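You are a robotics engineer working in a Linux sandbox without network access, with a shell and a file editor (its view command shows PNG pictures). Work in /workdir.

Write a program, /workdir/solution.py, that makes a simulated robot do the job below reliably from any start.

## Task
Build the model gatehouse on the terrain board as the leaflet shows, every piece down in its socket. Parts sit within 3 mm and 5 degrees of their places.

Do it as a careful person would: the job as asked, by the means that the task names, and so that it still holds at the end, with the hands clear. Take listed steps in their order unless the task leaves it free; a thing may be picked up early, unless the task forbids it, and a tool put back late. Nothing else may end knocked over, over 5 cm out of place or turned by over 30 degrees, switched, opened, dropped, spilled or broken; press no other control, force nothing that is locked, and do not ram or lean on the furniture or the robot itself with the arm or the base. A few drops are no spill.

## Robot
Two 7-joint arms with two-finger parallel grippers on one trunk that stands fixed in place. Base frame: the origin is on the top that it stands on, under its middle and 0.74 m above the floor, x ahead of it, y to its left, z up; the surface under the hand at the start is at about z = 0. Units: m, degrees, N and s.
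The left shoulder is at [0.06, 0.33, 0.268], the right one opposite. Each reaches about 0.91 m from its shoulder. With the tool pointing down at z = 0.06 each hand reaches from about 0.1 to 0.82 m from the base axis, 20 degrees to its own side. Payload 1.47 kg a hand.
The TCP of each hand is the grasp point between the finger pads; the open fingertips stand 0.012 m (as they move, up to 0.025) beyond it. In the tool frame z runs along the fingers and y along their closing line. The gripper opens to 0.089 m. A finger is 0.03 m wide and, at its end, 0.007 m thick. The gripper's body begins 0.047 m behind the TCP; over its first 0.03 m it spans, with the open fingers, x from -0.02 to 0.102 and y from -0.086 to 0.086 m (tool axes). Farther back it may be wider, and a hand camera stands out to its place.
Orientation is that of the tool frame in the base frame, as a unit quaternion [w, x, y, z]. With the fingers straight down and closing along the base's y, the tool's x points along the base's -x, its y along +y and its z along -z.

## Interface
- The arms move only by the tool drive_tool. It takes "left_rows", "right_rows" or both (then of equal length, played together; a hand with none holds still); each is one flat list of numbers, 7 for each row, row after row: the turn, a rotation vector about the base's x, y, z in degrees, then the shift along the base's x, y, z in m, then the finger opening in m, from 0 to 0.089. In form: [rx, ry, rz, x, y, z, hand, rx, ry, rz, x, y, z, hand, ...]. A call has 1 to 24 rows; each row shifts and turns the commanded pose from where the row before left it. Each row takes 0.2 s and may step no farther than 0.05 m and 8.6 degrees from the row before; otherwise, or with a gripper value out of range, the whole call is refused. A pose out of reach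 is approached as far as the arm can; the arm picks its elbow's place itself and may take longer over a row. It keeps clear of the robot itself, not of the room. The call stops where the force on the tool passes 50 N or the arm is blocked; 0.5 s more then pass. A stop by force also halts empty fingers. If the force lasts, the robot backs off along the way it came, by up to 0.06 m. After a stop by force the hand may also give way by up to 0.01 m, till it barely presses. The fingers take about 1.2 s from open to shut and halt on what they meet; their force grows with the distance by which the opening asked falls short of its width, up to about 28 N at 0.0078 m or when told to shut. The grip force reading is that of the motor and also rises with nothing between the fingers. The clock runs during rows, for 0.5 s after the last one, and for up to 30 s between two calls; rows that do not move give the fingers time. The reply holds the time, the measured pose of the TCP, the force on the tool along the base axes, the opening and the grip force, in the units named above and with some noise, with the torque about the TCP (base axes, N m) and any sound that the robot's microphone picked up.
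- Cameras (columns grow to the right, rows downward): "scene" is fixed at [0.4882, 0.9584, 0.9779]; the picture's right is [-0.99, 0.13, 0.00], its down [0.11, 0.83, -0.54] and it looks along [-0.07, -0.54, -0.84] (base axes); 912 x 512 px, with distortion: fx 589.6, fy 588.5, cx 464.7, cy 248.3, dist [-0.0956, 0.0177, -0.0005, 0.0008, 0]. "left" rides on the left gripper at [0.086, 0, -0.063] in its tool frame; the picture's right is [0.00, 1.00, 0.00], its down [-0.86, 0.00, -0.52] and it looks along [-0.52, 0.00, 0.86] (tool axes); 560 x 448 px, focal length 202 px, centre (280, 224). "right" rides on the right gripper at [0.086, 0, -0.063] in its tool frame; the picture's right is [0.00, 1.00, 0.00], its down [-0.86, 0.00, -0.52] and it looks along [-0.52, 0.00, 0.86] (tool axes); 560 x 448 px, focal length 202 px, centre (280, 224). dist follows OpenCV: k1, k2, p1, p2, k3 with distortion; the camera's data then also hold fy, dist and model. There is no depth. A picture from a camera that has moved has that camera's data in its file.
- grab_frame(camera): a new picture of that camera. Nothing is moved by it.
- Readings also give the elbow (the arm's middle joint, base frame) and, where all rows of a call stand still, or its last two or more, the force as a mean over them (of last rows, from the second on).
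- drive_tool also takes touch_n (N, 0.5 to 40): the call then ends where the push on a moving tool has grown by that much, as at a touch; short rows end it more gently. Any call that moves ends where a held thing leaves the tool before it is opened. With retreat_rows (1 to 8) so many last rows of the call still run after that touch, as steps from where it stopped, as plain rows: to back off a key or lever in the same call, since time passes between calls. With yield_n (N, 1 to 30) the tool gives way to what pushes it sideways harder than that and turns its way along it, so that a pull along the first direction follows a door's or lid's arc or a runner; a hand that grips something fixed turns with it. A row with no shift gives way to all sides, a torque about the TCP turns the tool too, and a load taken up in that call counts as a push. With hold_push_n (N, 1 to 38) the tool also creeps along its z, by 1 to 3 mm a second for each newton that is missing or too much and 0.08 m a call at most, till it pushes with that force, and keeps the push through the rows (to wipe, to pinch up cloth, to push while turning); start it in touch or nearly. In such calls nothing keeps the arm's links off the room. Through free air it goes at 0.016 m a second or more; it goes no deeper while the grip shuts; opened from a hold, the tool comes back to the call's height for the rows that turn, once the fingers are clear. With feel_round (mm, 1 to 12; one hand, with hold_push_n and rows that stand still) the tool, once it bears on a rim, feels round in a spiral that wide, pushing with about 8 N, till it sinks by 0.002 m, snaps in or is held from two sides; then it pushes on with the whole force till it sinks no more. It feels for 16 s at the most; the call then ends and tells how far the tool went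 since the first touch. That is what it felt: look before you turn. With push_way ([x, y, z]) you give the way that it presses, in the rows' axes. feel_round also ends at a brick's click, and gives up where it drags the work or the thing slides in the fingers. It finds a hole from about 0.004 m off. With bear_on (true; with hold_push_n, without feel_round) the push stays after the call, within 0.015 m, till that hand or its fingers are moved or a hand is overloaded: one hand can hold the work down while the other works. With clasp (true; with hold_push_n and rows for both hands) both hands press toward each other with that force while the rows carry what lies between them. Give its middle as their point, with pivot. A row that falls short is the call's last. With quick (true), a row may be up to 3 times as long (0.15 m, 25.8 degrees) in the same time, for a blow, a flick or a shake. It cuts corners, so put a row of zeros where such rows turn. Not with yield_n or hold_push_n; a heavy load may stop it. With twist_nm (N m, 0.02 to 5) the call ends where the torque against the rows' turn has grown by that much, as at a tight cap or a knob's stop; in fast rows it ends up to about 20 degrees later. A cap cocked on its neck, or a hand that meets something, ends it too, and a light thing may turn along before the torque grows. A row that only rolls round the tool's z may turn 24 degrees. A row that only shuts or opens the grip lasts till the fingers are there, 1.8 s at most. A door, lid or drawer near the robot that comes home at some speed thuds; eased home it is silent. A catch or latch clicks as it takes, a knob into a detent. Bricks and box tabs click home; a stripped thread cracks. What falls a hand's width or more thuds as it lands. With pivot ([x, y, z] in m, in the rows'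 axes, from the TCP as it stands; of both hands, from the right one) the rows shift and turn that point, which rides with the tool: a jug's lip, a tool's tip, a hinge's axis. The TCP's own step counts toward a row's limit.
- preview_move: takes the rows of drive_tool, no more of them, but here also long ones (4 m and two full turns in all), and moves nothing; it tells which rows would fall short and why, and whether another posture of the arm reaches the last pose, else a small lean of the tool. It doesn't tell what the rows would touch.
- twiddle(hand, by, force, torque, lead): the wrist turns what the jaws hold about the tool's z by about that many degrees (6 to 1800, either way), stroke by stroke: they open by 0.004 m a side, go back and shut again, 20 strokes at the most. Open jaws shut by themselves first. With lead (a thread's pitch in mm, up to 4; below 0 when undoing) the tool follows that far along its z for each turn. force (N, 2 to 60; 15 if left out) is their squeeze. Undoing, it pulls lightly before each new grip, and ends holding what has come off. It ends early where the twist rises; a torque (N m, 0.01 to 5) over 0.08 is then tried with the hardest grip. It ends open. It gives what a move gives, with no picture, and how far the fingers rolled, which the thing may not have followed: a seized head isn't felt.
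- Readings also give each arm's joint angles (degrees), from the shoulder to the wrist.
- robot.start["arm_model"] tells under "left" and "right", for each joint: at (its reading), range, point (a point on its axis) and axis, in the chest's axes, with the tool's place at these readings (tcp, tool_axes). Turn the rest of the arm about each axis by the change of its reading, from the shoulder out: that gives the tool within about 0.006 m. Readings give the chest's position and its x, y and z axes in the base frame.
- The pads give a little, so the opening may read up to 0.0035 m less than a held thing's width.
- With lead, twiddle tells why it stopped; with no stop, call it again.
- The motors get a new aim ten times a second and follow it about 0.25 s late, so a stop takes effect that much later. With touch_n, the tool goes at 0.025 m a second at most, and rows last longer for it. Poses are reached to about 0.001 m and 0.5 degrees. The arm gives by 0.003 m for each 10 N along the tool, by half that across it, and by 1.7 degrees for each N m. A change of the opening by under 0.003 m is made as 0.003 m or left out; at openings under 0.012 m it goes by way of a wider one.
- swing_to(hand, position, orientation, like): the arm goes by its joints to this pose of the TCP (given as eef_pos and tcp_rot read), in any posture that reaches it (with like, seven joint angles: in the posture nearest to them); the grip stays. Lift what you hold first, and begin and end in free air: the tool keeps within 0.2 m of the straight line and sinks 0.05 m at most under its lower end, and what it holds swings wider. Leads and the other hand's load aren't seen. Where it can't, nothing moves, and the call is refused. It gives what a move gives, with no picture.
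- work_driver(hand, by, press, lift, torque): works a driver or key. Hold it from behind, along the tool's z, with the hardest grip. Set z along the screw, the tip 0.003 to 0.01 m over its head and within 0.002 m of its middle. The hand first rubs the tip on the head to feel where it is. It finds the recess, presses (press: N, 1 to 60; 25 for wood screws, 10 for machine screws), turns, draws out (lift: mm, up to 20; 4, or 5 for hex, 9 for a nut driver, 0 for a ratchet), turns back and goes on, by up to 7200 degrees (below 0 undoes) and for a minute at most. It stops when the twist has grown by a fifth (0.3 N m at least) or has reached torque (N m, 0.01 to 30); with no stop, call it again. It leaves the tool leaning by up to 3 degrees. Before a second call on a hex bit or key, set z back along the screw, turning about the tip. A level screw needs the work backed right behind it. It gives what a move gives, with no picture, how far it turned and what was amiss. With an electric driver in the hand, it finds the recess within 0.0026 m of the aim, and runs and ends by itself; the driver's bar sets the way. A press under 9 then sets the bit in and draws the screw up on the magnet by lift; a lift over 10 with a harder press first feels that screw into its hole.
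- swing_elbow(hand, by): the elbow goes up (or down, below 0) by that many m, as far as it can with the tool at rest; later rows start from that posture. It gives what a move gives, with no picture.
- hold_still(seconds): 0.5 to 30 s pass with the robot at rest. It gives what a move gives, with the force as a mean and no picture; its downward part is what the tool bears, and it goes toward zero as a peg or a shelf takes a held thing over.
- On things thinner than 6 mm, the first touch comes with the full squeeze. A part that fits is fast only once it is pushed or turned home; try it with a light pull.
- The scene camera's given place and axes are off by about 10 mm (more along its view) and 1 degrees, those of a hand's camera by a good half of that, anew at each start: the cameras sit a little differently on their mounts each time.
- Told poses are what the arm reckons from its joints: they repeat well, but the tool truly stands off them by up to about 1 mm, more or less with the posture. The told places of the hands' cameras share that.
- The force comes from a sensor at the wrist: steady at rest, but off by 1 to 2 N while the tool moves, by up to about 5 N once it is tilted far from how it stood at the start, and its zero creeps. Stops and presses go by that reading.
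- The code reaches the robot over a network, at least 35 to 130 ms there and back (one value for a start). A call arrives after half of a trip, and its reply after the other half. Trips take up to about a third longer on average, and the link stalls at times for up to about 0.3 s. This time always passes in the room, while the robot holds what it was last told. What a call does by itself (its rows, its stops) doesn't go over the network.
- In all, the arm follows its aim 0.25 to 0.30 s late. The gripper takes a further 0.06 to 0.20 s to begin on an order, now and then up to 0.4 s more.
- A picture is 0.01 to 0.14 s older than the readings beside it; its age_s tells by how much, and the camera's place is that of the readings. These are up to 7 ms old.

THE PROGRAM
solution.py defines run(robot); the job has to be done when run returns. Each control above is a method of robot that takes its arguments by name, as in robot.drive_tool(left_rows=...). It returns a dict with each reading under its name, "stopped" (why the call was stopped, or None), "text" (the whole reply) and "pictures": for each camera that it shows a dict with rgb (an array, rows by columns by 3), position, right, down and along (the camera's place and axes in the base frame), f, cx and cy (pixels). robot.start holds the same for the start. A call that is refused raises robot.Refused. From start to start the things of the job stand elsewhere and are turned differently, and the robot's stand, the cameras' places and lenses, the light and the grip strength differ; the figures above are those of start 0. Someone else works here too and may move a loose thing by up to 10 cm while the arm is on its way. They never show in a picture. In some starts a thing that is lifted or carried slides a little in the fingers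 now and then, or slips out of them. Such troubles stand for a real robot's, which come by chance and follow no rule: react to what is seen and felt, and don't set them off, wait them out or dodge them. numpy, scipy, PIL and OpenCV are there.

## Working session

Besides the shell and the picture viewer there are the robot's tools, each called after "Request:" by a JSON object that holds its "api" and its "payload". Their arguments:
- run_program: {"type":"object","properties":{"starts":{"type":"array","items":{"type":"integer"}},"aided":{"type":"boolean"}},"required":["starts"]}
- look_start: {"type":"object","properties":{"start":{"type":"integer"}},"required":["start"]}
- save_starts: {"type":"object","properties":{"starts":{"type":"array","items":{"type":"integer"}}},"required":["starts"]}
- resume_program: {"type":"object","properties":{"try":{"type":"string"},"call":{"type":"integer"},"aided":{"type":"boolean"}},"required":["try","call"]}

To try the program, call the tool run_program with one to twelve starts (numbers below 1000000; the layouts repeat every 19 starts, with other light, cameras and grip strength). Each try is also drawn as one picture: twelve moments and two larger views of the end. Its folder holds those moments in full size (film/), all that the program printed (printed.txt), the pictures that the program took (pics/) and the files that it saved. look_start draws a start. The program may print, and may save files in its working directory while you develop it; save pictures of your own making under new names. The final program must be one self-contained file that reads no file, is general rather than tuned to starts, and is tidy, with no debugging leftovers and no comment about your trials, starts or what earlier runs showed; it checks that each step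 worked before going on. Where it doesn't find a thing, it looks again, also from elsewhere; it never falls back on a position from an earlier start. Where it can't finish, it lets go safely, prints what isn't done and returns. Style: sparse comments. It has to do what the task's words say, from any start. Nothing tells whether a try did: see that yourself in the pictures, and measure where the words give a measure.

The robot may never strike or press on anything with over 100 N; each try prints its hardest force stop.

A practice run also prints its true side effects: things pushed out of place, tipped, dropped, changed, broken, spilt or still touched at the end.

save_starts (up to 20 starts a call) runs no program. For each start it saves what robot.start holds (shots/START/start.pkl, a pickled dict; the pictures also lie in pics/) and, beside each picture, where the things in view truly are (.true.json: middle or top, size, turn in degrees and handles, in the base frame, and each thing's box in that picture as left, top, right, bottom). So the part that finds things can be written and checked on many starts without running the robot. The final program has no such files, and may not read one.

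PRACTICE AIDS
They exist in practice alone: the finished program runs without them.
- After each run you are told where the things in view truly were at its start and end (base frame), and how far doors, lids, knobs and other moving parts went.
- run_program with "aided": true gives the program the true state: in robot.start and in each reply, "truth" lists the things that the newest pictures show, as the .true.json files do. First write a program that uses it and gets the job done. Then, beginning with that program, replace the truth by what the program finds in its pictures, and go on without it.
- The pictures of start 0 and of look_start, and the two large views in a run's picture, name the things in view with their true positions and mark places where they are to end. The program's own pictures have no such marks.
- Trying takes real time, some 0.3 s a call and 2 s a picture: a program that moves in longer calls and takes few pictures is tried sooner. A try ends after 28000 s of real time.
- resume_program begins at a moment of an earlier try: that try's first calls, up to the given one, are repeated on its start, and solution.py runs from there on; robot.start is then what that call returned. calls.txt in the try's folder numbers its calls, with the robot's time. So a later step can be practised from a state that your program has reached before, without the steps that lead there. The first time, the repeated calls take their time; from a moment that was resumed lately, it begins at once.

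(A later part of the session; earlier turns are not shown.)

```bash
cd /workdir && cat src/g_plan.py
```

```text
# ---------------------------------------------------------------- choosing how to take a piece

PAD = grid(np.arange(-16.5, 17, 3) * MM, np.arange(-46.5, 2, 3) * MM)[..., :2]
LEEWAY, RELEASE, TOUCHING = 0.018, 0.008, 0.0015


Grasps = namedtuple('Grasps', 'tools widths depths costs kinds')
Reach = namedtuple('Reach', 'cost empty laden')
Move = namedtuple('Move', 'cost hand source take target leave')


@lru_cache(None)
def grasps(shape):
    """All ways to pinch a shape, once for each of its turns. A depth tells how far the hand has to back out."""
    lo, hi = (shape.solid.frames[0, :, :3, 3] + sign * shape.solid.halves for sign in (-1, 1))
    cells = grid(*[np.arange(-150, 151) * MM] * 2)[:, :, None, :2] + 0.1 * MM
    firm = (np.abs(PAD[..., 0]) < 0.014) & (PAD[..., 1] < -MM) & (PAD[..., 1] > -0.03)
    found = []
    for axis in range(4 // len(shape.turns)):
        plane = [1 - axis, 2]
        widths = (((cells > lo[:, plane]) & (cells < hi[:, plane])).all(-1) * 2 * hi[:, axis]).max(-1)
        step = min(0.004, shape.size[1 - axis] / 3)
        span = round((shape.size[1 - axis] / 2 + 0.012) / step)
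        tips = grid(np.arange(-span, span + 1) * step, np.arange(-0.0185, shape.size[2] + 0.02, 0.004))[..., :2].reshape(-1, 2)
        for pitch in np.arange(0, 360, 15) * DEG:
            R = rot(2, (1 - axis) * np.pi / 2) @ rot(1, pitch) @ TOOL_DOWN
            points = tips[:, None, None] + PAD @ R[plane][:, [0, 2]].T
            met = widths[tuple(np.moveaxis(np.round(points / MM).astype(int) + 150, -1, 0))]
            width = met.max((1, 2))
            touch = firm & (met > width[:, None, None] - 0.5 * MM)
            k = np.flatnonzero((width > 0) & (touch.sum((1, 2)) >= 3))
            width, touch, points, count = width[k], touch[k], points[k], touch[k].sum((1, 2))
            centre = (points * touch[..., None]).sum((1, 2)) / count[:, None]
            spread = (length(points - centre[:, None, None]) * touch).sum((1, 2)) / count
            lever = length((centre - shape.balance[plane]) * [1, 0.3])
            tip = tips[k] @ np.eye(3)[plane]
            tools = pose(tip - np.outer(tip_reach(width), R[:, 2]), R)
            depth = tip @ R[:, 2] - (shape.corners @ R[:, 2]).min()
            overlap = (touch * -PAD[..., 1]).max((1, 2))
            cost = ((0.004 + 0.3 * lever) / spread + 6 / count + 0.003 / overlap + 3 * depth
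                    + 8 * np.maximum(width - 0.06, 0) + 2 * (width < 0.008))
            good = (gripper(width + RELEASE).at(tools).gap(shape.solid, 0.004) > 0.003) & (cost < (5 if step == 0.004 else 10))
            found.append([a[good] for a in (tools, width, depth + 0.008, cost, np.full(len(k), len(found)))])
    tools, widths, depths, costs, kinds = (np.concatenate(a) for a in zip(*found))
    return Grasps(np.vstack(shape.turns[:, None] @ tools), *(np.tile(a, len(shape.turns)) for a in (widths, depths, costs)),
                  np.hstack([kinds + turn * len(found) for turn in range(len(shape.turns))]))


def rise(solid, world):
    """How far a solid has to go up to be well clear."""
    heights = np.arange(0.01, 0.25, 0.01)
    return heights[np.argmax(np.r_[solid.at(pose(np.outer(heights, UP))).gap(world)[:-1], 1] > MARGIN + 0.002)]


class Station:
    """A place at which a piece is taken or left, and the grasps that have room there."""

    def __init__(self, table, piece, but, play, ways=None):
        self.table, self.piece, self.grasps = table, piece, ways or grasps(piece.shape)
        self.room, self.aloft = table.room(but, -TOUCHING), table.room(but)
        self.tools = piece.T @ self.grasps.tools
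        self.openings = np.minimum(self.grasps.widths + play, WIDE_OPEN)
        self.slant = 2.5 * (1 + self.tools[:, 2, 2])
        k = np.flatnonzero(self.slant < 2.6)
        k = k[fingers(self.grasps.widths[k]).at(self.tools[k]).gap(self.room, 0.003) > 0.002]
        gap = gripper(self.openings[k]).at(self.tools[k]).gap(self.room + COLUMNS, 0.008)
        self.costs = np.full(len(self.tools), np.inf)
        self.costs[k] = np.where(gap > 0.002, self.slant[k] + 1.5 * (1 - gap / 0.008) ** 2, np.inf)
        k = np.flatnonzero(np.isfinite(self.costs))
        eyes = (self.tools[k] @ np.r_[CAMERA, 1])[:, :3]
        for point in apply(piece.T, piece.shape.inner[:8]) + 0.012 * UP:
            self.costs[k] += 0.25 * table.hides(point, eyes, but)
        for tool in table.bad_tools:
            self.costs += 2 * ((length((self.tools - tool)[:, :3, 3]) < 0.03) & (length(turn_between(self.tools, tool)) < 20 * DEG))
        self.reach = lru_cache(None)(self.reach)

    def reach(self, hand, k):
        """The best way for an arm to get there with this grasp: its postures aloft, empty and laden."""
        tool, q = self.tools[k], postures(hand, self.tools[k])
        if not len(q):
            return None
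        empty, laden = gripper(self.openings[k]), gripper(self.grasps.widths[k]).at(tool) + self.piece.bounds
        away, lift = backed(tool, self.grasps.depths[k]), rise(laden, self.aloft)
        ways = ([tool, backed(tool, self.grasps.depths[k] / 2), away,
                 raised(away, rise(empty.at(away), self.aloft + self.piece.bounds))],
                [raised(tool, share * lift) for share in (0.33, 0.67, 1)])
        if empty.at(np.vstack(ways)).gap(self.room).min() < 0.002:
            return None
        q, other = q[np.argsort(strain(q))[:24:2]], self.table.other_arm(hand)
        cost, ends = np.zeros(len(q)), [q] * 2
        for n, way in enumerate(ways):
            for T in way:
                ends[n], arrived = follow(hand, ends[n], T)
                frames = link_frames(hand, ends[n])
                solid = empty.at(frames[-1])
                gap = np.minimum(arm_gap(hand, frames, solid, self.room + other), solid.gap(other))
                tight = 2 * (1 - gap / 0.03) ** 2 + 2000 * np.maximum(0.009 - gap, 0)
                cost = np.maximum(cost, np.where(arrived & (gap > 0.003), strain(ends[n]) + tight, np.inf))
                if cost.min() == np.inf:
                    return None
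        return Reach(cost.min(), *(end[cost.argmin()] for end in ends))

    def in_reach(self):
        return any(self.reach(hand, k) for k in np.argsort(self.costs)[:np.isfinite(self.costs).sum()] for hand in HANDS)


def best_move(source, target, variants=1):
    """The best way to carry a piece from one station to another, if there is any."""
    ways, options, best = source.grasps, [], None
    count = len(ways.tools)
    for shift in range(0, count, count // len(source.piece.shape.turns)):
        cost = ways.costs + source.costs + np.roll(target.costs, -shift)
        order = np.argsort(cost)[:np.isfinite(cost).sum()]
        for kind in np.unique(ways.kinds[order]):
            options += [(cost[k], k, (k + shift) % count) for k in order[ways.kinds[order] == kind][:variants]]
    for (cost, take, leave), hand in itertools.product(sorted(options), HANDS):
        if best and cost + 0.3 > best.cost:
            break
        if len(postures(hand, source.tools[take])) and (end := target.reach(hand, leave)) and (start := source.reach(hand, take)):
            cost += 0.5 * (start.cost + end.cost) + 0.3 * length((start.laden - end.laden) * LEVERS)
            cost += 0.3 * (hand != source.table.active)
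            if not best or cost < best.cost:
                best = Move(cost, hand, source, take, target, leave)
    return best


def free_stations(table, piece):
    """Places on the table at which a piece can be left for a while, the roomiest and handiest first."""
    shape, cells = piece.shape, table.open_top(0.06) & (length(TABLE - table.board.middle) < 0.47)
    room = np.zeros(cells.shape)
    room[cells] = Solid(pose(TABLE[cells] + 0.02 * UP)[:, None], 0.0).gap(table.room([piece], -1), 0.11)
    awkward = np.abs(np.array([length(TABLE - SHOULDER[hand]) for hand in HANDS]) - 0.53)
    worth = 1 + room - 0.2 * awkward.min(0) - 0.1 * awkward.max(0) - 0.05 * length(TABLE - piece.middle)
    spots = peaks(worth * (room > shape.radius + 0.01), 15, 0, 6)
    for rest, spot in itertools.product(shape.rests, spots):
        for T in spun(rest, TABLE[spot], 2 * np.pi / (len(shape.turns) if abs(rest[2, 2]) > 0.99 else 1), 45 * DEG):
            yield Station(table, Thing(shape, T), [piece], RELEASE)


def ledges(table, piece):
    """Places at which a flat piece juts out over the board's edge, so that a slanted hand can take it."""
    shape = piece.shape
    for rest in shape.rests:
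        if 2 * apply(rest, shape.middle)[2] < 0.015:
            jutting = pose((0.02 - shape.size[2] / 2, 0, BOARD_TOP * MM), rot(2, -np.arctan2(rest[1, 2], rest[0, 2]))) @ rest
            for x, y, angle in ((-125, -65, 180), (125, -65, 0), (-75, -105, 270), (75, -105, 270)):
                thing = Thing(shape, table.board.T @ pose((x * MM, y * MM, 0), rot(2, angle * DEG)) @ jutting)
                if clearance(thing, table.things([piece, table.board])) > 0.005:
                    yield Station(table, thing, [piece], RELEASE)


def detour(source, goal):
    """A move to a place on the table from which the piece gets to its goal, or at least to some new place."""
    table, piece, whole, half = source.table, source.piece, [], []
    if goal and not goal.in_reach():
        raise Trouble(f'no hand gets to the socket of the {goal.piece.shape.name}')
    if not source.in_reach():
        return None
    for station in itertools.chain(ledges(table, piece) if goal else (), free_stations(table, piece)):
        if move := best_move(source, station):
            if onward := best_move(station, goal, 4) if goal else move:
                whole.append(move._replace(cost=move.cost + onward.cost))
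            half.append(move._replace(cost=move.cost + 100 + 5 * table.arms.random.random()))
            if len(whole) > 3:
                break
    return min(whole + half, key=lambda move: move.cost, default=None)


def presses(piece):
    """Ways to set the shut fingers on a piece's top, in the form of grasps."""
    spots = visible_faces(piece.middle + UP, piece)[0][:16]
    yaws, tilts = (a.ravel() for a in np.meshgrid(np.arange(0, 360, 30) * DEG, np.arange(-30, 31, 15) * DEG))
    tips = pose(R=rot(2, yaws) @ rot(1, tilts) @ TOOL_DOWN) @ pose(np.outer(np.sign(tilts), [0.015, 0, 0]) - tip_reach(0) * UP)
    costs = np.repeat(40 * length(spots - piece.middle - 0.03 * UP), len(tips))
    return Grasps(inverse(piece.T) @ np.vstack(pose(spots)[:, None] @ tips), 0 * costs, 0 * costs + 0.025, costs, None)


def drag(table, piece):
    """A move that slides a piece, which cannot be taken where it lies, some way into the open."""
    ways, shape, others = presses(piece), piece.shape, table.things([piece])
    source, targets = Station(table, piece, [piece], 0, ways), []
    for way in rot(2, np.arange(0, 360, 22.5) * DEG)[:, :, 0]:
        path = [Thing(shape, pose(step * way + 2 * MM * UP) @ piece.T) for step in np.arange(0, 0.051, 0.01)]
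        gaps = [clearance(thing, others) for thing in path]
        if min(gaps) > min(gaps[0], MM) - MM and table.inset(path[-1].middle) > min(table.inset(piece.middle), 0.06):
            end = Thing(shape, raised(path[-1].T, -2 * MM))
            handy = np.exp(-Station(table, end, [piece], RELEASE).costs).sum() + 1
            targets.append((np.log(handy) + table.arms.random.random(), end))
    for _, end in sorted(targets, key=lambda target: -target[0]):
        target = Station(table, end, [piece], 0, ways)
        costs = ways.costs + source.costs + target.costs
        for k, hand in itertools.product(np.argsort(costs)[:min(np.isfinite(costs).sum(), 60)], HANDS):
            if source.reach(hand, k) and target.reach(hand, k):
                return Move(costs[k], hand, source, k, target, k)
```

```bash
cd /workdir && cat src/h_build.py
```

```text
# ---------------------------------------------------------------- building

HOVER = 0.005
GUIDED = 0.045  # A piece that is this far in a deep slot may be let go; it slides home by itself.
NUDGES = np.array([(0, 0), (0, 0), (0, 0), (1.2, 0), (-1.2, 0), (0, 1), (0, -1), (2.4, 0), (-2.4, 0)]) * MM
AWKWARD = 7
PATIENCE = 25


def host_of(n):
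    """The step whose piece has the socket for piece n; None for the board."""
    return max((k for k in range(n) if np.allclose(STEPS[k].place[:2, 3], STEPS[n].place[:2, 3])), default=None)


class Builder:
    def __init__(self, robot):
        self.arms = Arms(robot)
        self.table = Table(self.arms)
        self.move, self.goal, self.checked = None, None, True

    def due(self):
        return [n for n in range(len(STEPS)) if n not in self.table.placed]

    def seat(self, n):
        """Where piece n belongs, given how the piece that bears it sits."""
        host = host_of(n)
        if host is None:
            return self.table.board.T @ STEPS[n].place
        return self.table.placed[host].T @ inverse(STEPS[host].place) @ STEPS[n].place

    def plan(self, n, pieces):
        """A move for one of the pieces, if there is any, and whether it leads straight to the socket."""
        table, seat = self.table, Thing(STEPS[n].shape, self.seat(n))
        for play in (LEEWAY, RELEASE):
            ends = [(Station(table, piece, [piece], play), piece.shape is seat.shape and Station(table, seat, [piece], RELEASE))
                    for piece in pieces]
            moves = [(move, True) for source, socket in ends if socket and (move := best_move(source, socket, 4))]
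            if all(move.cost > AWKWARD for move, _ in moves):
                moves += [(move, False) for source, socket in ends if (move := detour(source, socket))]
            if moves:
                return min(moves, key=lambda option: option[0].cost)
        return None, False

    def approach(self, *goals, step=0.02, touch=5):
        if self.arms.drive(self.move.hand, *goals, step=step, touch_n=touch):
            raise Trouble('the hand met something')

    def withdraw(self):
        arms, hand, room = self.arms, self.move.hand, self.table.room()
        if arms.loaded_gripper(hand).at(arms.tool(hand)).gap(room) < MARGIN - 0.003:
            away = backed(arms.tool(hand), 0 if arms.held[hand] else self.move.source.grasps.depths[self.move.take])
            arms.drive(hand, away, raised(away, rise(arms.loaded_gripper(hand).at(away), room)))

    def come_to_piece(self):
        """Brings the fingers up to the piece, with a look on the way. From then on its place is in doubt."""
        arms, table, (_, hand, source, k, _, _) = self.arms, self.table, self.move
        piece, grasp, depth = source.piece, source.grasps.tools[k], source.grasps.depths[k]
        self.goal = source.tools[k]
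        arms.grip(hand, source.openings[k])
        table.go(hand, source.reach(hand, k).empty)
        table.check_round(piece, table.picture(hand))
        self.approach(backed(piece.T @ grasp, depth + 0.01))
        table.check_round(piece, table.picture(hand))
        table.lose(piece)
        return backed(piece.T @ grasp, depth), piece.T @ grasp

    def slide(self, piece):
        arms, table = self.arms, self.table
        self.move = drag(table, piece)
        if not self.move:
            table.lose(piece)
            raise Trouble(f'there is no way to take the {piece.shape.name}')
        hand, shift = self.move.hand, pose(self.move.target.piece.middle - piece.middle)
        before, tool = self.come_to_piece()
        arms.drive(hand, before, tool, raised(tool, -0.006), step=0.003, touch_n=2)
        arms.drive(hand, shift @ arms.tool(hand), step=0.005, hold_push_n=4)
        piece.T, self.checked = shift @ piece.T, False

    def take(self):
        arms, table, (_, hand, source, k, _, leave) = self.arms, self.table, self.move
        piece, grasp, width = source.piece, source.grasps.tools[k], source.grasps.widths[k]
        self.approach(*self.come_to_piece(), step=0.004, touch=4)
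        tips = apply(piece.T @ grasp, np.array([(x, 0, tip_reach(width)) for x in (-0.015, 0.015)]))
        if 0 < tips[:, 2].min() - apply(piece.T, piece.shape.corners)[:, 2].min() < 3.5 * MM and arms.tool(hand)[2, 2] < -0.9:
            # A flat piece is only caught if the fingertips close right along the ground.
            arms.drive(hand, raised(arms.tool(hand), -0.01), step=0.001, touch_n=2)
            arms.drive(hand, backed(arms.tool(hand), tip_reach(width) - tip_reach(arms.opening(hand))))
        arms.grip(hand, 0)
        if abs(arms.opening(hand) - width) > 0.002:
            arms.grip(hand, source.openings[k])
            raise Trouble(f'the fingers did not close on the {piece.shape.name} as they should')
        table.lost.remove(piece)
        miss = inverse(arms.tool(hand)) @ piece.T @ grasp
        miss = pose(miss[:3, 3] * [1, 0, 1], rot(1, turn_between(np.eye(4), miss)[1]))
        arms.held[hand], arms.grasped = Thing(piece.shape, miss @ inverse(source.grasps.tools[leave])), width
        self.withdraw()

    def see_held(self, view):
        """Where the view shows the held piece. It can have slid down, or turned, between the pads."""
        held, tool, others = self.arms.held[self.move.hand], view.tool, self.table.things()
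        sideways = unit(np.cross(tool[:3, 1], UP))
        pads = pose(apply(tool, 0.01 * UP), np.column_stack([sideways, tool[:3, 1], np.cross(sideways, tool[:3, 1])]))
        kept = tool @ held.T
        pitched = pads @ pose(R=rot(1, np.arange(-24, 25, 3) * DEG)) @ inverse(pads) @ kept
        fits = [Thing(held.shape, kept)]
        for starts, aside in (([kept], 0), (pitched, 0), (pitched, np.arange(-12, 13, 1.5))):
            slides = grid(aside * MM, np.arange(-30, 10) * MM).reshape(-1, 3) @ pads[:3, [0, 2, 1]].T
            fits.append(Thing(held.shape, search(held.shape, starts, slides, [view], others)[0][1]))
        for fit, (pitch, aside) in zip(fits, ((0.6, 0.2), (0.6, 0.1), (2, 0.1), (2, 1))):
            fit.T = align([fit], [view], others, pads, (0.3, pitch, 0.5, aside, 1, 1.5), (3, 2, 1.5)) @ fit.T
        worth = [merit(fit, [view], others) - doubt for fit, doubt in zip(fits, (0, 0.04, 0.13, 0.2))]
        best = np.argmax(worth) if max(worth) > 0.35 else 0
        if best:
            held.T = inverse(tool) @ fits[best].T
        return fits[best]

    def aim(self, n):
        """The tool's pose with the held piece in its socket, as a picture from here has it."""
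        table, view = self.table, self.table.picture(self.move.hand)
        held = self.see_held(view)
        rim = raised(self.seat(n), STEPS[n].depth)[:3, 3]
        seat = table.see_model(view, rim, [held])
        if host := table.placed.get(host_of(n)):
            seen = Thing(host.shape, seat @ host.T)
            seat = align([seen], [view], table.things([host]) + [held], pose(rim), (0, 0, 1, 1, 1, 0.5), (3, 2, 1.5)) @ seat
        seat = raised(level(raised(seat @ self.seat(n), STEPS[n].depth)), -STEPS[n].depth)
        return seat @ inverse(held.T) @ view.tool

    def hover(self, goal, height, short):
        """Brings the tool to a height over a goal, provided that it has room down to short of that goal."""
        arms, hand = self.arms, self.move.hand
        if gripper(arms.opening(hand)).at(raised(goal, short)).gap(self.table.room(unseen_height=-TOUCHING)) < 0.5 * MM:
            raise Trouble(f'the {arms.held[hand].shape.name} sits badly in the fingers')
        tool, above = arms.tool(hand), raised(goal, height)
        if (above - tool)[2, 3] > 0:
            arms.drive(hand, raised(tool, (above - tool)[2, 3]))
        elif arms.drive(hand, raised(above, (tool - above)[2, 3]), above, touch_n=4):
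            arms.drive(hand, raised(arms.tool(hand), 0.01))

    def insert(self, n):
        arms, hand, depth = self.arms, self.move.hand, STEPS[n].depth
        seated, home = self.aim(n), min(depth / 2, 0.0035) + max(depth - GUIDED, 0)
        for along, across in NUDGES:
            for _ in range(3):
                self.hover(seated, depth + HOVER, max(depth - GUIDED, MM))
                seated = self.aim(n)
                if np.less(apart(arms.tool(hand), raised(seated, depth + HOVER)), (3 * MM, 3 * DEG)).all():
                    break
            goal = pose(along * np.cross(seated[:3, 1], UP) + across * seated[:3, 1]) @ seated
            above = raised(goal, max((arms.tool(hand) - goal)[2, 3] - 2 * MM, depth + 2 * MM))
            touched = arms.drive(hand, above, raised(goal, -2 * MM), step=0.0015, touch_n=3)
            seated = self.aim(n)
            if touched and host_of(n) is None and home < (arms.tool(hand) - seated)[2, 3] < depth + 1.5 * MM:
                arms.feel_round(hand)
                seated = self.aim(n)
            short = (arms.tool(hand) - seated)[2, 3]
            if short < home:
                return
            if touched and abs(short - depth) < 0.007:
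                lower = short - np.clip(short, depth - 2 * MM, depth + 0.3 * MM)
                self.take_rim_height(lower)
                seated = raised(seated, lower)
        raise Trouble(f'the {STEPS[n].shape.name} does not go into its socket')

    def take_rim_height(self, lower):
        """A piece that meets the rim early hangs lower, and so farther along the camera's ray, than it seemed."""
        held, tool = self.arms.held[self.move.hand], self.arms.tool(self.move.hand)
        ray = (held.T[:3, 3] - CAMERA) * [1, 0, 1]
        held.T = pose(ray * lower / max(-tool[2, :3] @ ray, 0.5 * length(ray))) @ held.T

    def release(self):
        arms, hand = self.arms, self.move.hand
        arms.held[hand] = None
        arms.grip(hand, min(arms.opening(hand) + RELEASE, WIDE_OPEN))
        self.withdraw()

    def place(self, n):
        table, (_, hand, _, _, socket, k) = self.table, self.move
        self.goal = socket.tools[k]
        table.go(hand, socket.reach(hand, k).laden)
        self.insert(n)
        piece = table.placed[n] = Thing(STEPS[n].shape, self.seat(n))
        self.release()
        self.checked = self.seated(n, [table.tied(table.picture(hand), piece.middle)]) and bool(self.due())

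    def set_down(self, station, k):
        arms, table, hand = self.arms, self.table, self.move.hand
        piece = Thing(station.piece.shape, station.tools[k] @ inverse(station.grasps.tools[self.move.leave]))
        self.goal = station.tools[k]
        table.go(hand, station.reach(hand, k).laden)
        goal = piece.T @ inverse(self.see_held(table.picture(hand)).T) @ arms.tool(hand)
        self.hover(goal, 0.025, 0.004)
        goal = piece.T @ inverse(self.see_held(table.picture(hand)).T) @ arms.tool(hand)
        arms.drive(hand, raised(goal, 0.012), raised(goal, -0.008), step=0.002, touch_n=3)
        table.loose.append(piece)
        self.release()
        table.check_round(piece, table.picture(hand))

    def put_aside(self):
        _, hand, source, take, _, leave = self.move
        count = len(source.tools)
        alike = np.arange(leave, leave + count, count // len(source.piece.shape.turns)) % count
        options = ((station, k) for station in free_stations(self.table, source.piece) for k in alike
                   if station.costs[k] < 2 + station.slant[k] and station.reach(hand, k))
        self.set_down(*next(options, (source, take)))

    def seated(self, n, views):
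        """Whether the views show piece n down in its socket rather than on its rim or askew."""
        piece = self.table.placed[n]
        others, rim = self.table.things([piece]), min(STEPS[n].depth, 0.008)
        down = settle(piece, views, others, (0, 0, 1.2, 0.7, 0.7, 0), (3, 2, 1.5))
        starts = [raised(piece.T, rim)] + [raised(piece.T, rim / 2) @ pose(R=rot(axis, angle * DEG))
                                           for axis in (0, 1) for angle in (-9, 9)]
        fits = [settle(Thing(piece.shape, T), views, others, (3, 3, 3, 2, 2, 1.5)) for T in starts]
        rivals = [merit(fit, views, others) - 0.04 for fit in fits if np.greater(fit.off(down.T), (2.5 * MM, 4 * DEG)).any()]
        floor = 0.3 if piece.shape is CHEST else 0.42  # The chest's bands only show when they glint.
        if merit(down, views, others) < max([floor, *rivals]):
            return False
        piece.T = down.T
        return True

    def inspect(self):
        """Looks the model over; what is no longer in its place counts as lost."""
        table, views = self.table, []
        doubted, shown = sorted(table.placed), {n: [] for n in table.placed}
        for attempt in range(7 if table.placed else 1):
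            point = table.placed[doubted[attempt % len(doubted)]].middle if attempt > 2 else table.board.middle + 0.05 * UP
            if view := table.look(point, 0.26, earlier=views):
                views.append(table.tied(view, point))
                for n in doubted:
                    shown[n] += [view] * int(share_seen(view, table.placed[n], table.things([table.placed[n]])) > 0.25)
                doubted = [n for n in doubted if len(shown[n]) < 2 or not self.seated(n, shown[n])]
                if not doubted:
                    break
        if not views:
            raise Trouble('the model cannot be looked at')
        for n in reversed(doubted):
            if shown[n] and n not in map(host_of, table.placed) and not self.seated(n, shown[n]):
                table.lost.append(table.placed.pop(n))
        self.checked = True

    def open_sockets(self, shape):
        return [n for n in self.due() if STEPS[n].shape is shape and host_of(n) not in self.due()]

    def recover(self, lost):
        """Finds a lost thing again; it may have ended up in its socket."""
        table, sockets = self.table, self.open_sockets(lost.shape)
        hints = [self.seat(n) for n in sockets]
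        if lost.shape is PORTCULLIS:
            hints += [block.T @ IN_BLOCK for block in table.loose if block.shape is BLOCK]
        thing = table.seek(lost, [T for T in hints if lost.off(T)[0] > 0.01])
        for n in sockets:
            if n in self.due() and np.less(thing.off(self.seat(n)), (2.5 * MM, 4 * DEG)).all():
                table.loose.remove(thing)
                table.placed[n] = Thing(thing.shape, self.seat(n))

    def fetch(self, n):
        table = self.table
        pieces = [thing for thing in table.loose if thing.shape is STEPS[n].shape]
        if not pieces:
            return self.recover(Thing(STEPS[n].shape, self.seat(n)))
        over_board = Solid.boxes(BOARD.lo.min(0) + 0.01 * UP, BOARD.hi.max(0) + 0.2 * UP).at(table.board.T)
        on_board = [thing for thing in table.loose if thing.bounds.gap(over_board) < 0]
        pieces = [max(on_board, key=lambda thing: thing.middle[2])] if on_board else pieces
        self.move, straight = self.plan(n, pieces)
        if not self.move:
            return self.slide(pieces[0])
        self.take()
        if straight:
            self.place(n)
        else:
            self.set_down(self.move.target, self.move.leave)

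    def get_clear(self):
        arms, hand = self.arms, self.table.active
        if self.move and hand == self.move.hand:
            self.withdraw()
            if arms.held[hand]:
                self.put_aside()
            if arms.asked[hand] == 0:
                arms.grip(hand, arms.grasped)
        self.move = self.goal = None

    def build(self):
        table, tries = self.table, Counter()
        table.survey()
        while self.due() or not self.checked:
            tries[len(table.placed)] += 1
            if tries[len(table.placed)] > PATIENCE:
                raise Trouble('too many attempts came to nothing')
            try:
                self.get_clear()
                if table.lost:
                    self.recover(table.lost.pop(0))
                elif not self.checked:
                    self.inspect()
                else:
                    self.fetch(self.due()[0])
            except Trouble as trouble:
                print(f'Trouble: {trouble}.')
                self.checked = False
                if isinstance(trouble, Dropped):
                    table.lost.append(trouble.piece)
                elif self.goal is not None:
                    table.bad_tools.append(self.goal)

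    def finish(self):
        """Leaves nothing in the hands and gets them away from the model."""
        arms, hand = self.arms, self.table.active
        with suppress(Trouble):
            self.get_clear()
        with suppress(Trouble):
            if hand and arms.held[hand]:
                arms.drive(hand, raised(arms.tool(hand), -arms.tool(hand)[2, 3]), step=0.004, touch_n=3)
                self.release()
        for _ in range(3):
            with suppress(Trouble):
                self.table.make_way()


def run(robot):
    builder = Builder(robot)
    try:
        builder.build()
    except Trouble as trouble:
        print(f'Giving up: {trouble}.')
    builder.finish()
    if builder.due():
        print('Not in place:', ', '.join(STEPS[n].shape.name for n in builder.due()) + '.')
    else:
        print('All pieces are in their sockets.' if builder.checked else 'All pieces are set, but the last check failed.')
```

```bash
cd /workdir && cat tail_dbg.py tail_drop.py exp_head.py exp_go.py; cat exp_cfg.py; cat build.py; cat edit.py; cat n.sh; cat t18.py; ls
```

```text
# ---- development harness
import pickle, time, traceback
LOG = {'shots': [], 'notes': []}
LINES = []
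def note(*a):
    LINES.append(' '.join(str(x) for x in a))
def mm(v): return np.round(np.asarray(v) * 1000, 1).tolist()
def dg(v): return np.round(np.degrees(v), 1).tolist()
_view, _call, _drive = Arms.view, Arms.call, Arms.drive
BUILDER = [None]
def snapshot():
    b = BUILDER[0]
    if not b: return None
    t = b.table
    return dict(board=t.board and t.board.T, leaflet=t.leaflet and t.leaflet.T, loose=[(x.shape.name, x.T) for x in t.loose], placed={k: x.T for k, x in t.placed.items()})
def _logged_view(self, name, picture=None):
    truth = self.state.get('truth')
    if picture is None:
        reply = self.robot.grab_frame(camera=name); picture = reply['pictures'][name]; truth = reply.get('truth')
    view = _view(self, name, picture)
    view.number = len(LOG['shots'])
    note('  picture', view.number, name)
    LOG['shots'].append(dict(name=name, picture=dict(picture, rgb=cv2.imencode('.png', picture['rgb'], [cv2.IMWRITE_PNG_COMPRESSION, 1])[1]), truth=truth, fix=self.cameras[name].fix.copy(), world=snapshot(),
                             held={h: t and (t.shape.name, t.T) for h, t in self.held.items()},
                             state={k: v for k, v in self.state.items() if k not in ('pictures', 'arm_model', 'truth')}))
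    return view
Arms.view = _logged_view
CALLS = [0]
def _logged_call(self, control, **a):
    CALLS[0] += 1
    try:
        return _call(self, control, **a)
    except Trouble as e:
        note('  !call', control, e, *([a['hand'], 'from', np.degrees(self.joints(a['hand'])).round().tolist(), 'to', (np.array(a['like']) * JOINT_SIGN[a['hand']]).round().tolist(), 'other', np.degrees(self.joints(OTHER[a['hand']])).round().tolist()] if control == 'swing_to' else [])); raise
    finally:
        if control == 'swing_to' and self.state['stopped']: note('  swing stopped', self.state['stopped'])
Arms.call = _logged_call
def _logged_drive(self, hand, *a, **k):
    before = self.tool(hand); goal = a[-1]
    stopped = _drive(self, hand, *a, **k)
    T = self.tool(hand)
    note('  drive', mm(goal[:3, 3] - before[:3, 3]), 'miss', mm(T[:3, 3] - goal[:3, 3]), dg(turn_between(goal, T)), 'F', self.force(hand).round(1).tolist(), 'w', mm(self.opening(hand)), 'TOUCH' if 'as much as was asked' in stopped else stopped[:70])
    return stopped
Arms.drive = _logged_drive
def spy(cls, name, tell):
    old = getattr(cls, name)
    def new(self, *a, **k):
        try:
            out = old(self, *a, **k)
        except Exception as e:
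            note('!', name, type(e).__name__, e); raise
        try:
            text = tell(self, out, *a)
        except Exception as e:
            text = f'{name} spy {e!r}'
        if text: note(text)
        return out
    setattr(cls, name, new)
def _plan(b, out, n, pieces):
    m = out[0]
    if not m: return f'STEP {n} no move'
    g = m.source.grasps.tools[m.take]
    return f'STEP {n} {STEPS[n].shape.name} t={b.arms.state["time_s"]:.0f} {m.hand} cost {m.cost:.1f} at {m.source.piece.middle.round(2).tolist()} grasp {mm(g[:3,3])} z {g[:3,2].round(2).tolist()} final {out[1]}'
spy(Builder, 'plan', _plan)
_see_held = Builder.see_held
def _logged_held(b, view):
    hand = b.move.hand
    before = b.arms.held[hand].T.copy(); fit = _see_held(b, view); LOG['shots'][view.number]['held_fit'] = fit.T; D = inverse(view.tool) @ fit.T @ inverse(before)
    tr = [t for t in LOG['shots'][view.number]['truth'] or [] if length(np.array(t['centre']) - fit.middle) < .03]
    note('  held', 'kept' if np.allclose(before, b.arms.held[hand].T) else 'SLID', mm(D[:3, 3]), dg(turn_between(np.eye(4), D)), 'ev', np.round(evidence(fit, [view]), 2).tolist(),
         *(['true-fit', mm((np.array(tr[0]['centre']) - fit.middle) @ view.tool[:3, :3]), 'zspan', mm(np.ptp(tr[0]['foot_top_z']) - fit.shape.size[2])] if tr else []))
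    return fit
Builder.see_held = _logged_held
_sees = Table.sees
def _logged_sees(t, thing, view, *a):
    before = thing.T.copy(); ok = _sees(t, thing, view, *a)
    worth = merit(thing, [view], t.things([thing]))
    if not ok or worth < .5 or not a or a[0] > .3: note('  sees', thing.shape.name, ok, mm(thing.T[:3, 3] - before[:3, 3]), dg(turn_between(before, thing.T)[2]), round(worth, 2))
    return ok
Table.sees = _logged_sees
_see_model = Table.see_model
def _logged_model(t, view, point, others=()):
    before = t.board.T.copy(); rest = _see_model(t, view, point, others); D = t.board.T @ inverse(before)
    note('  model moved', mm(apply(D, point) - point), dg(turn_between(np.eye(4), D)[2]), 'rest', mm(apply(rest, point) - point), dg(turn_between(np.eye(4), rest)), 'ev', round(evidence(Thing(BOARD, rest @ t.board.T), [view], t.things([t.board]) + list(others))[0], 2))
    return rest
Table.see_model = _logged_model
spy(Builder, 'seated', lambda b, out, n, views: f'  seated {n} {out} views {len(views)} merit {merit(b.table.placed[n], views, b.table.things([b.table.placed[n]])):.2f}')
spy(Arms, 'feel_round', lambda a, out, hand: f'  FEEL {a.force(hand).round(1).tolist()} {a.state["stopped"]}')
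spy(Builder, 'take_rim_height', lambda b, out, lower: f'  RIM lower {mm(lower)}')
for name in ('take', 'place', 'set_down', 'put_aside', 'inspect', 'slide'):
    spy(Builder, name, lambda b, out, *a, name=name: f'  done {name}' if name not in ('take', 'place') else None)
spy(Table, 'take_stock', lambda t, out: f'stock {len(t.loose)} unknown {[(s.frames[0,0,:2,3].round(2).tolist(), (s.halves[0,:2]*2).round(2).tolist()) for s in t.unknown]}')
spy(Table, 'seek', lambda t, out, *a: f'  FOUND {out.shape.name} {out.middle.round(3).tolist()} up {out.T[2,:3].round(2).tolist()}')
spy(Table, 'study', lambda t, out, guess, views: f'  study {guess.shape.name} {guess.middle.round(3).tolist()} -> {out[0]:.2f} {out[1] and out[1].middle.round(3).tolist()} cpu {time.process_time():.0f}')
spy(Table, 'look', lambda t, out, *a: None if out else f'  no look at {a[0].round(2).tolist()}')
def finish(b, t0):
    t = b.table
    LOG.update(board=t.board and t.board.T, leaflet=t.leaflet and t.leaflet.T, fix={k: c.fix for k, c in b.arms.cameras.items()}, top=t.top, half=t.half_sides, rests=t.rests, world=snapshot())
    print('rim hits', sum('RIM' in l for l in LINES), 'feels', sum('FEEL' in l for l in LINES), 'slides', sum('SLID' in l for l in LINES), 'placed', len(t.placed), 'views', len(LOG['shots']), 'calls', CALLS[0], 'time', b.arms.state['time_s'], 'real', round(time.time() - t0), 'cpu', round(time.process_time()), 'MB', __import__('resource').getrusage(0).ru_maxrss // 1000)
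    pickle.dump(LOG, open('log.pkl', 'wb')); open('notes.txt', 'w').write('\n'.join(LINES) + '\n')
_init = Builder.__init__
def _kept_init(b, robot):
    _init(b, robot); BUILDER[0] = b
Builder.__init__ = _kept_init
_run = run
def run(robot):
    t0 = time.time()
    try:
        _run(robot)
    except Exception:
        print(traceback.format_exc()[-600:])
    finish(BUILDER[0], t0)

# ---- fault injection for development
DROP = dict(rng=None, due=None, done=set())
_take = Builder.take
def _drop_take(b):
    if DROP['rng'] is None: DROP['rng'] = np.random.default_rng(int(b.arms.robot.start['pictures']['left']['rgb'].sum()) % 100000 + SEED)
    n, rng = b.due()[0], DROP['rng']; DROP['due'] = None
    if n not in DROP['done']:
        DROP['done'].add(n)
        if rng.random() < CHANCE.get(n, CHANCE['*']): DROP['due'] = int(rng.choice([0, 1, 1, 1, 2, 3], 1)[0])
    _take(b)
Builder.take = _drop_take
_call2 = Arms.call
def _drop_call(self, control, **a):
    hand = next((h for h in HANDS if self.held[h]), None); rng = DROP['rng']
    if hand and DROP['due'] is not None and control in ('swing_to', 'drive_tool'):
        DROP['due'] -= 1
        if DROP['due'] < 0:
            DROP['due'] = None; share = rng.uniform(.3, 1)
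            if control == 'swing_to':
                q = self.joints(hand) + share * (np.radians(a['like']) * JOINT_SIGN[hand] - self.joints(hand)); T = link_frames(hand, q)[-1]
                _call2(self, control, hand=hand, position=T[:3, 3].tolist(), orientation=np.roll(Rotation.from_matrix(T[:3, :3]).as_quat(), 1).tolist(), like=(np.degrees(q) * JOINT_SIGN[hand]).tolist())
            else:
                rows = np.reshape(a[hand + '_rows'], (-1, 7)); rows[:, :6] *= share
                _call2(self, control, **dict(a, **{hand + '_rows': rows.ravel().tolist()}))
            T = self.tool(hand); room = BUILDER[0].table.room(unseen_height=0)
            if self.loaded_gripper(hand).at(T).gap(room, .05) > .035:
                _call2(self, 'drive_tool', **{hand + '_rows': [*map(float, np.r_[rng.uniform(-6, 6, 2), 0]), 0., 0., 0., 0.] * 2})
            note('  INJECT', self.held[hand].shape.name, self.tool(hand)[:3, 3].round(3).tolist())
            self.state = self.robot.drive_tool(**{hand + '_rows': [0.] * 6 + [float(min(self.grasped + .012, .089))]})
            self.state = self.robot.hold_still(seconds=.5)
            return _call2(self, 'drive_tool', **{hand + '_rows': [0.] * 7})
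    return _call2(self, control, **a)
Arms.call = _drop_call

def resume_builder(robot, rundir, shot):
    import sys; sys.path.insert(0, '/workdir')
    L = pickle.load(open(f'/workdir/runs/{rundir}/log.pkl', 'rb')); s = L['shots'][shot]
    shapes = {x.name: x for x in [st.shape for st in STEPS] + [BLOCK]}
    class Fake: start = dict(robot.start, pictures={x['name']: dict(x['picture'], rgb=cv2.imdecode(x['picture']['rgb'], 1) if x['picture']['rgb'].ndim < 3 else x['picture']['rgb']) for x in L['shots'][:2]})
    b = Builder(Fake); t, a, w = b.table, b.arms, s['world']; a.robot = robot; t.views.clear()
    for h in HANDS:
        a.cameras[h].fix = L['fix'][h]; a.cameras[h].slack = MM
        a.held[h] = s['held'][h] and Thing(shapes[s['held'][h][0]], s['held'][h][1].copy())
        a.asked[h] = 0.0 if a.held[h] else float(a.opening(h))
        if a.held[h]: a.grasped = float(a.opening(h))
    t.board = Thing(BOARD, w['board']); t.loose = [Thing(shapes[n], T) for n, T in w['loose']]; t.placed = {k: Thing(STEPS[k].shape, T) for k, T in w['placed'].items()}
    t.leaflet = Thing(LEAFLET, L['leaflet']); t.rests = L['rests']; t.unseen_height = LOOSE_HEIGHT; t.active = s['name']
    global find_top
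    old = find_top; find_top = lambda *a: (L['top'], L['half']); t.find_walls(.005); find_top = old
    return b
def run(robot):
    def miss(case):
        s = pickle.load(open(f'/workdir/runs/{case[0]}/log.pkl', 'rb'))['shots'][case[1]]['state']
        return sum(length(np.subtract(s[h + '_eef_pos'], robot.start[h + '_eef_pos'])) for h in HANDS)
    case = min(CASES, key=miss); print(case)
    b = resume_builder(robot, *case); b.table.survey = lambda: None
    t0 = time.time()
    try:
        PREP(b); b.build(); b.finish()
    except Exception: print(traceback.format_exc()[-600:])
    finish(b, t0)
SEED, CHANCE = 1, {'*': .25, 4: .1, 9: .4, 11: .5, 13: .4}
import sys,lib
s=lib.source()
for f in sys.argv[1:]: s+=open(f).read()
open('/workdir/solution.py','w').write(s.rstrip()+'\n')
compile(s,'x','exec');print(len(s.splitlines()),'lines')
def sub(p,a,b):
    p='/workdir/'+p;s=open(p).read(); assert s.count(a)==1,(p,a,s.count(a)); open(p,'w').write(s.replace(a,b))
def between(p,a,b,new):
    p='/workdir/'+p;s=open(p).read(); i=s.index(a); j=s.index(b,i+1) if b else len(s); open(p,'w').write(s[:i]+new+s[j:])
#!/bin/bash
# short notes: n.sh run from to
sed -n "/^STEP $2 /,/^STEP $3 /p" runs/$1/notes.txt | grep -v -e "model moved" -e "drive.*[0-9] $" | sed -e 's/ F \[.*\] w/ w/' -e 's/curtain //' | awk '/picture/{p=$2;next}{print (p?"#" p:"") $0;p=""}' | cut -c1-${4:-150}
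from dev import *
import sys
def fake_builder(t):
    b=Builder.__new__(Builder);b.table=t;b.arms=t.arms;return b
if __name__=='__main__':
  for i in map(int,sys.argv[1:]):
    t=truth_table(i);b=fake_builder(t);t0=time.time();msg=[]
    for n,(shape,p,depth) in enumerate(STEPS):
        C=[x for x in t.loose if x.shape is shape]
        for hop in range(3):
            if not C: msg.append('?');break
            try: m,final=b.plan(n,C)
            except Trouble: msg.append(f'{shape.name[:4]}:NONE{C[0].middle[:2].round(2)}');t.loose.remove(C[0]);break
            g=grasps(shape).tools[m.take];tilt=np.degrees(np.arccos(-g[2,2]))*np.sign(g[2,0]);t.active=m.hand
            msg.append(f'{shape.name[:4]}:{m.hand[0]}{m.cost:.1f}'+(f'/{tilt:.0f}' if abs(tilt)>1 else '')+('' if final else '>'))
            t.loose.remove(m.source.piece)
            if final: break
            t.loose.append(m.target.piece);C=[m.target.piece]
        t.placed[n]=Thing(shape,b.seat(n))
    print(i,' '.join(msg),round(time.time()-t0),flush=True)
__pycache__
all.py
ba.py
base.py
base18.txt
build.py
cal8.pkl
callof.py
caps.txt
cu.py
cu2.py
cu3.py
dev.py
dims.py
dims2.py
e1.py
e2.py
edit.py
ex.py
exp_b5.py
exp_cfg.py
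exp_go.py
exp_head.py
exp_ins.py
fix8.pkl
hull.py
kin.py
l5.pkl
leaf.py
leaf2.py
lib.py
mem.py
n.sh
o1.txt
o2.txt
old
ortho0.py
ov.py
pics
refit.py
runs
seat_stats.pkl
shots
slips.py
solution.py
src
src_bak_0011
src_bak_1135
src_bak_2200
src_bak_2234
start0
t1.py
t10.py
t11.py
t12.py
t13.py
t14.py
t15.py
t16.py
t17.py
t18.py
t19.py
t2.py
t20.py
t21.py
t22.py
t23.py
t24.py
t25.py
t26.py
t27.py
t28.py
t29.py
t3.py
t30.py
t31.py
t32.py
t33.py
t34.py
t35.py
t36.py
t37.py
t38.py
t39.py
t4.py
t40.py
t41.py
t42.py
t43.py
t44.py
t45.py
t46.py
t5.py
t6.py
t7.py
t8.py
t9.py
tail_arm.py
tail_dbg.py
tail_drop.py
tail_grip.py
tail_log.py
tail_self.py
tail_survey.py
tr.py
v
vis0.py
votes.pkl
```

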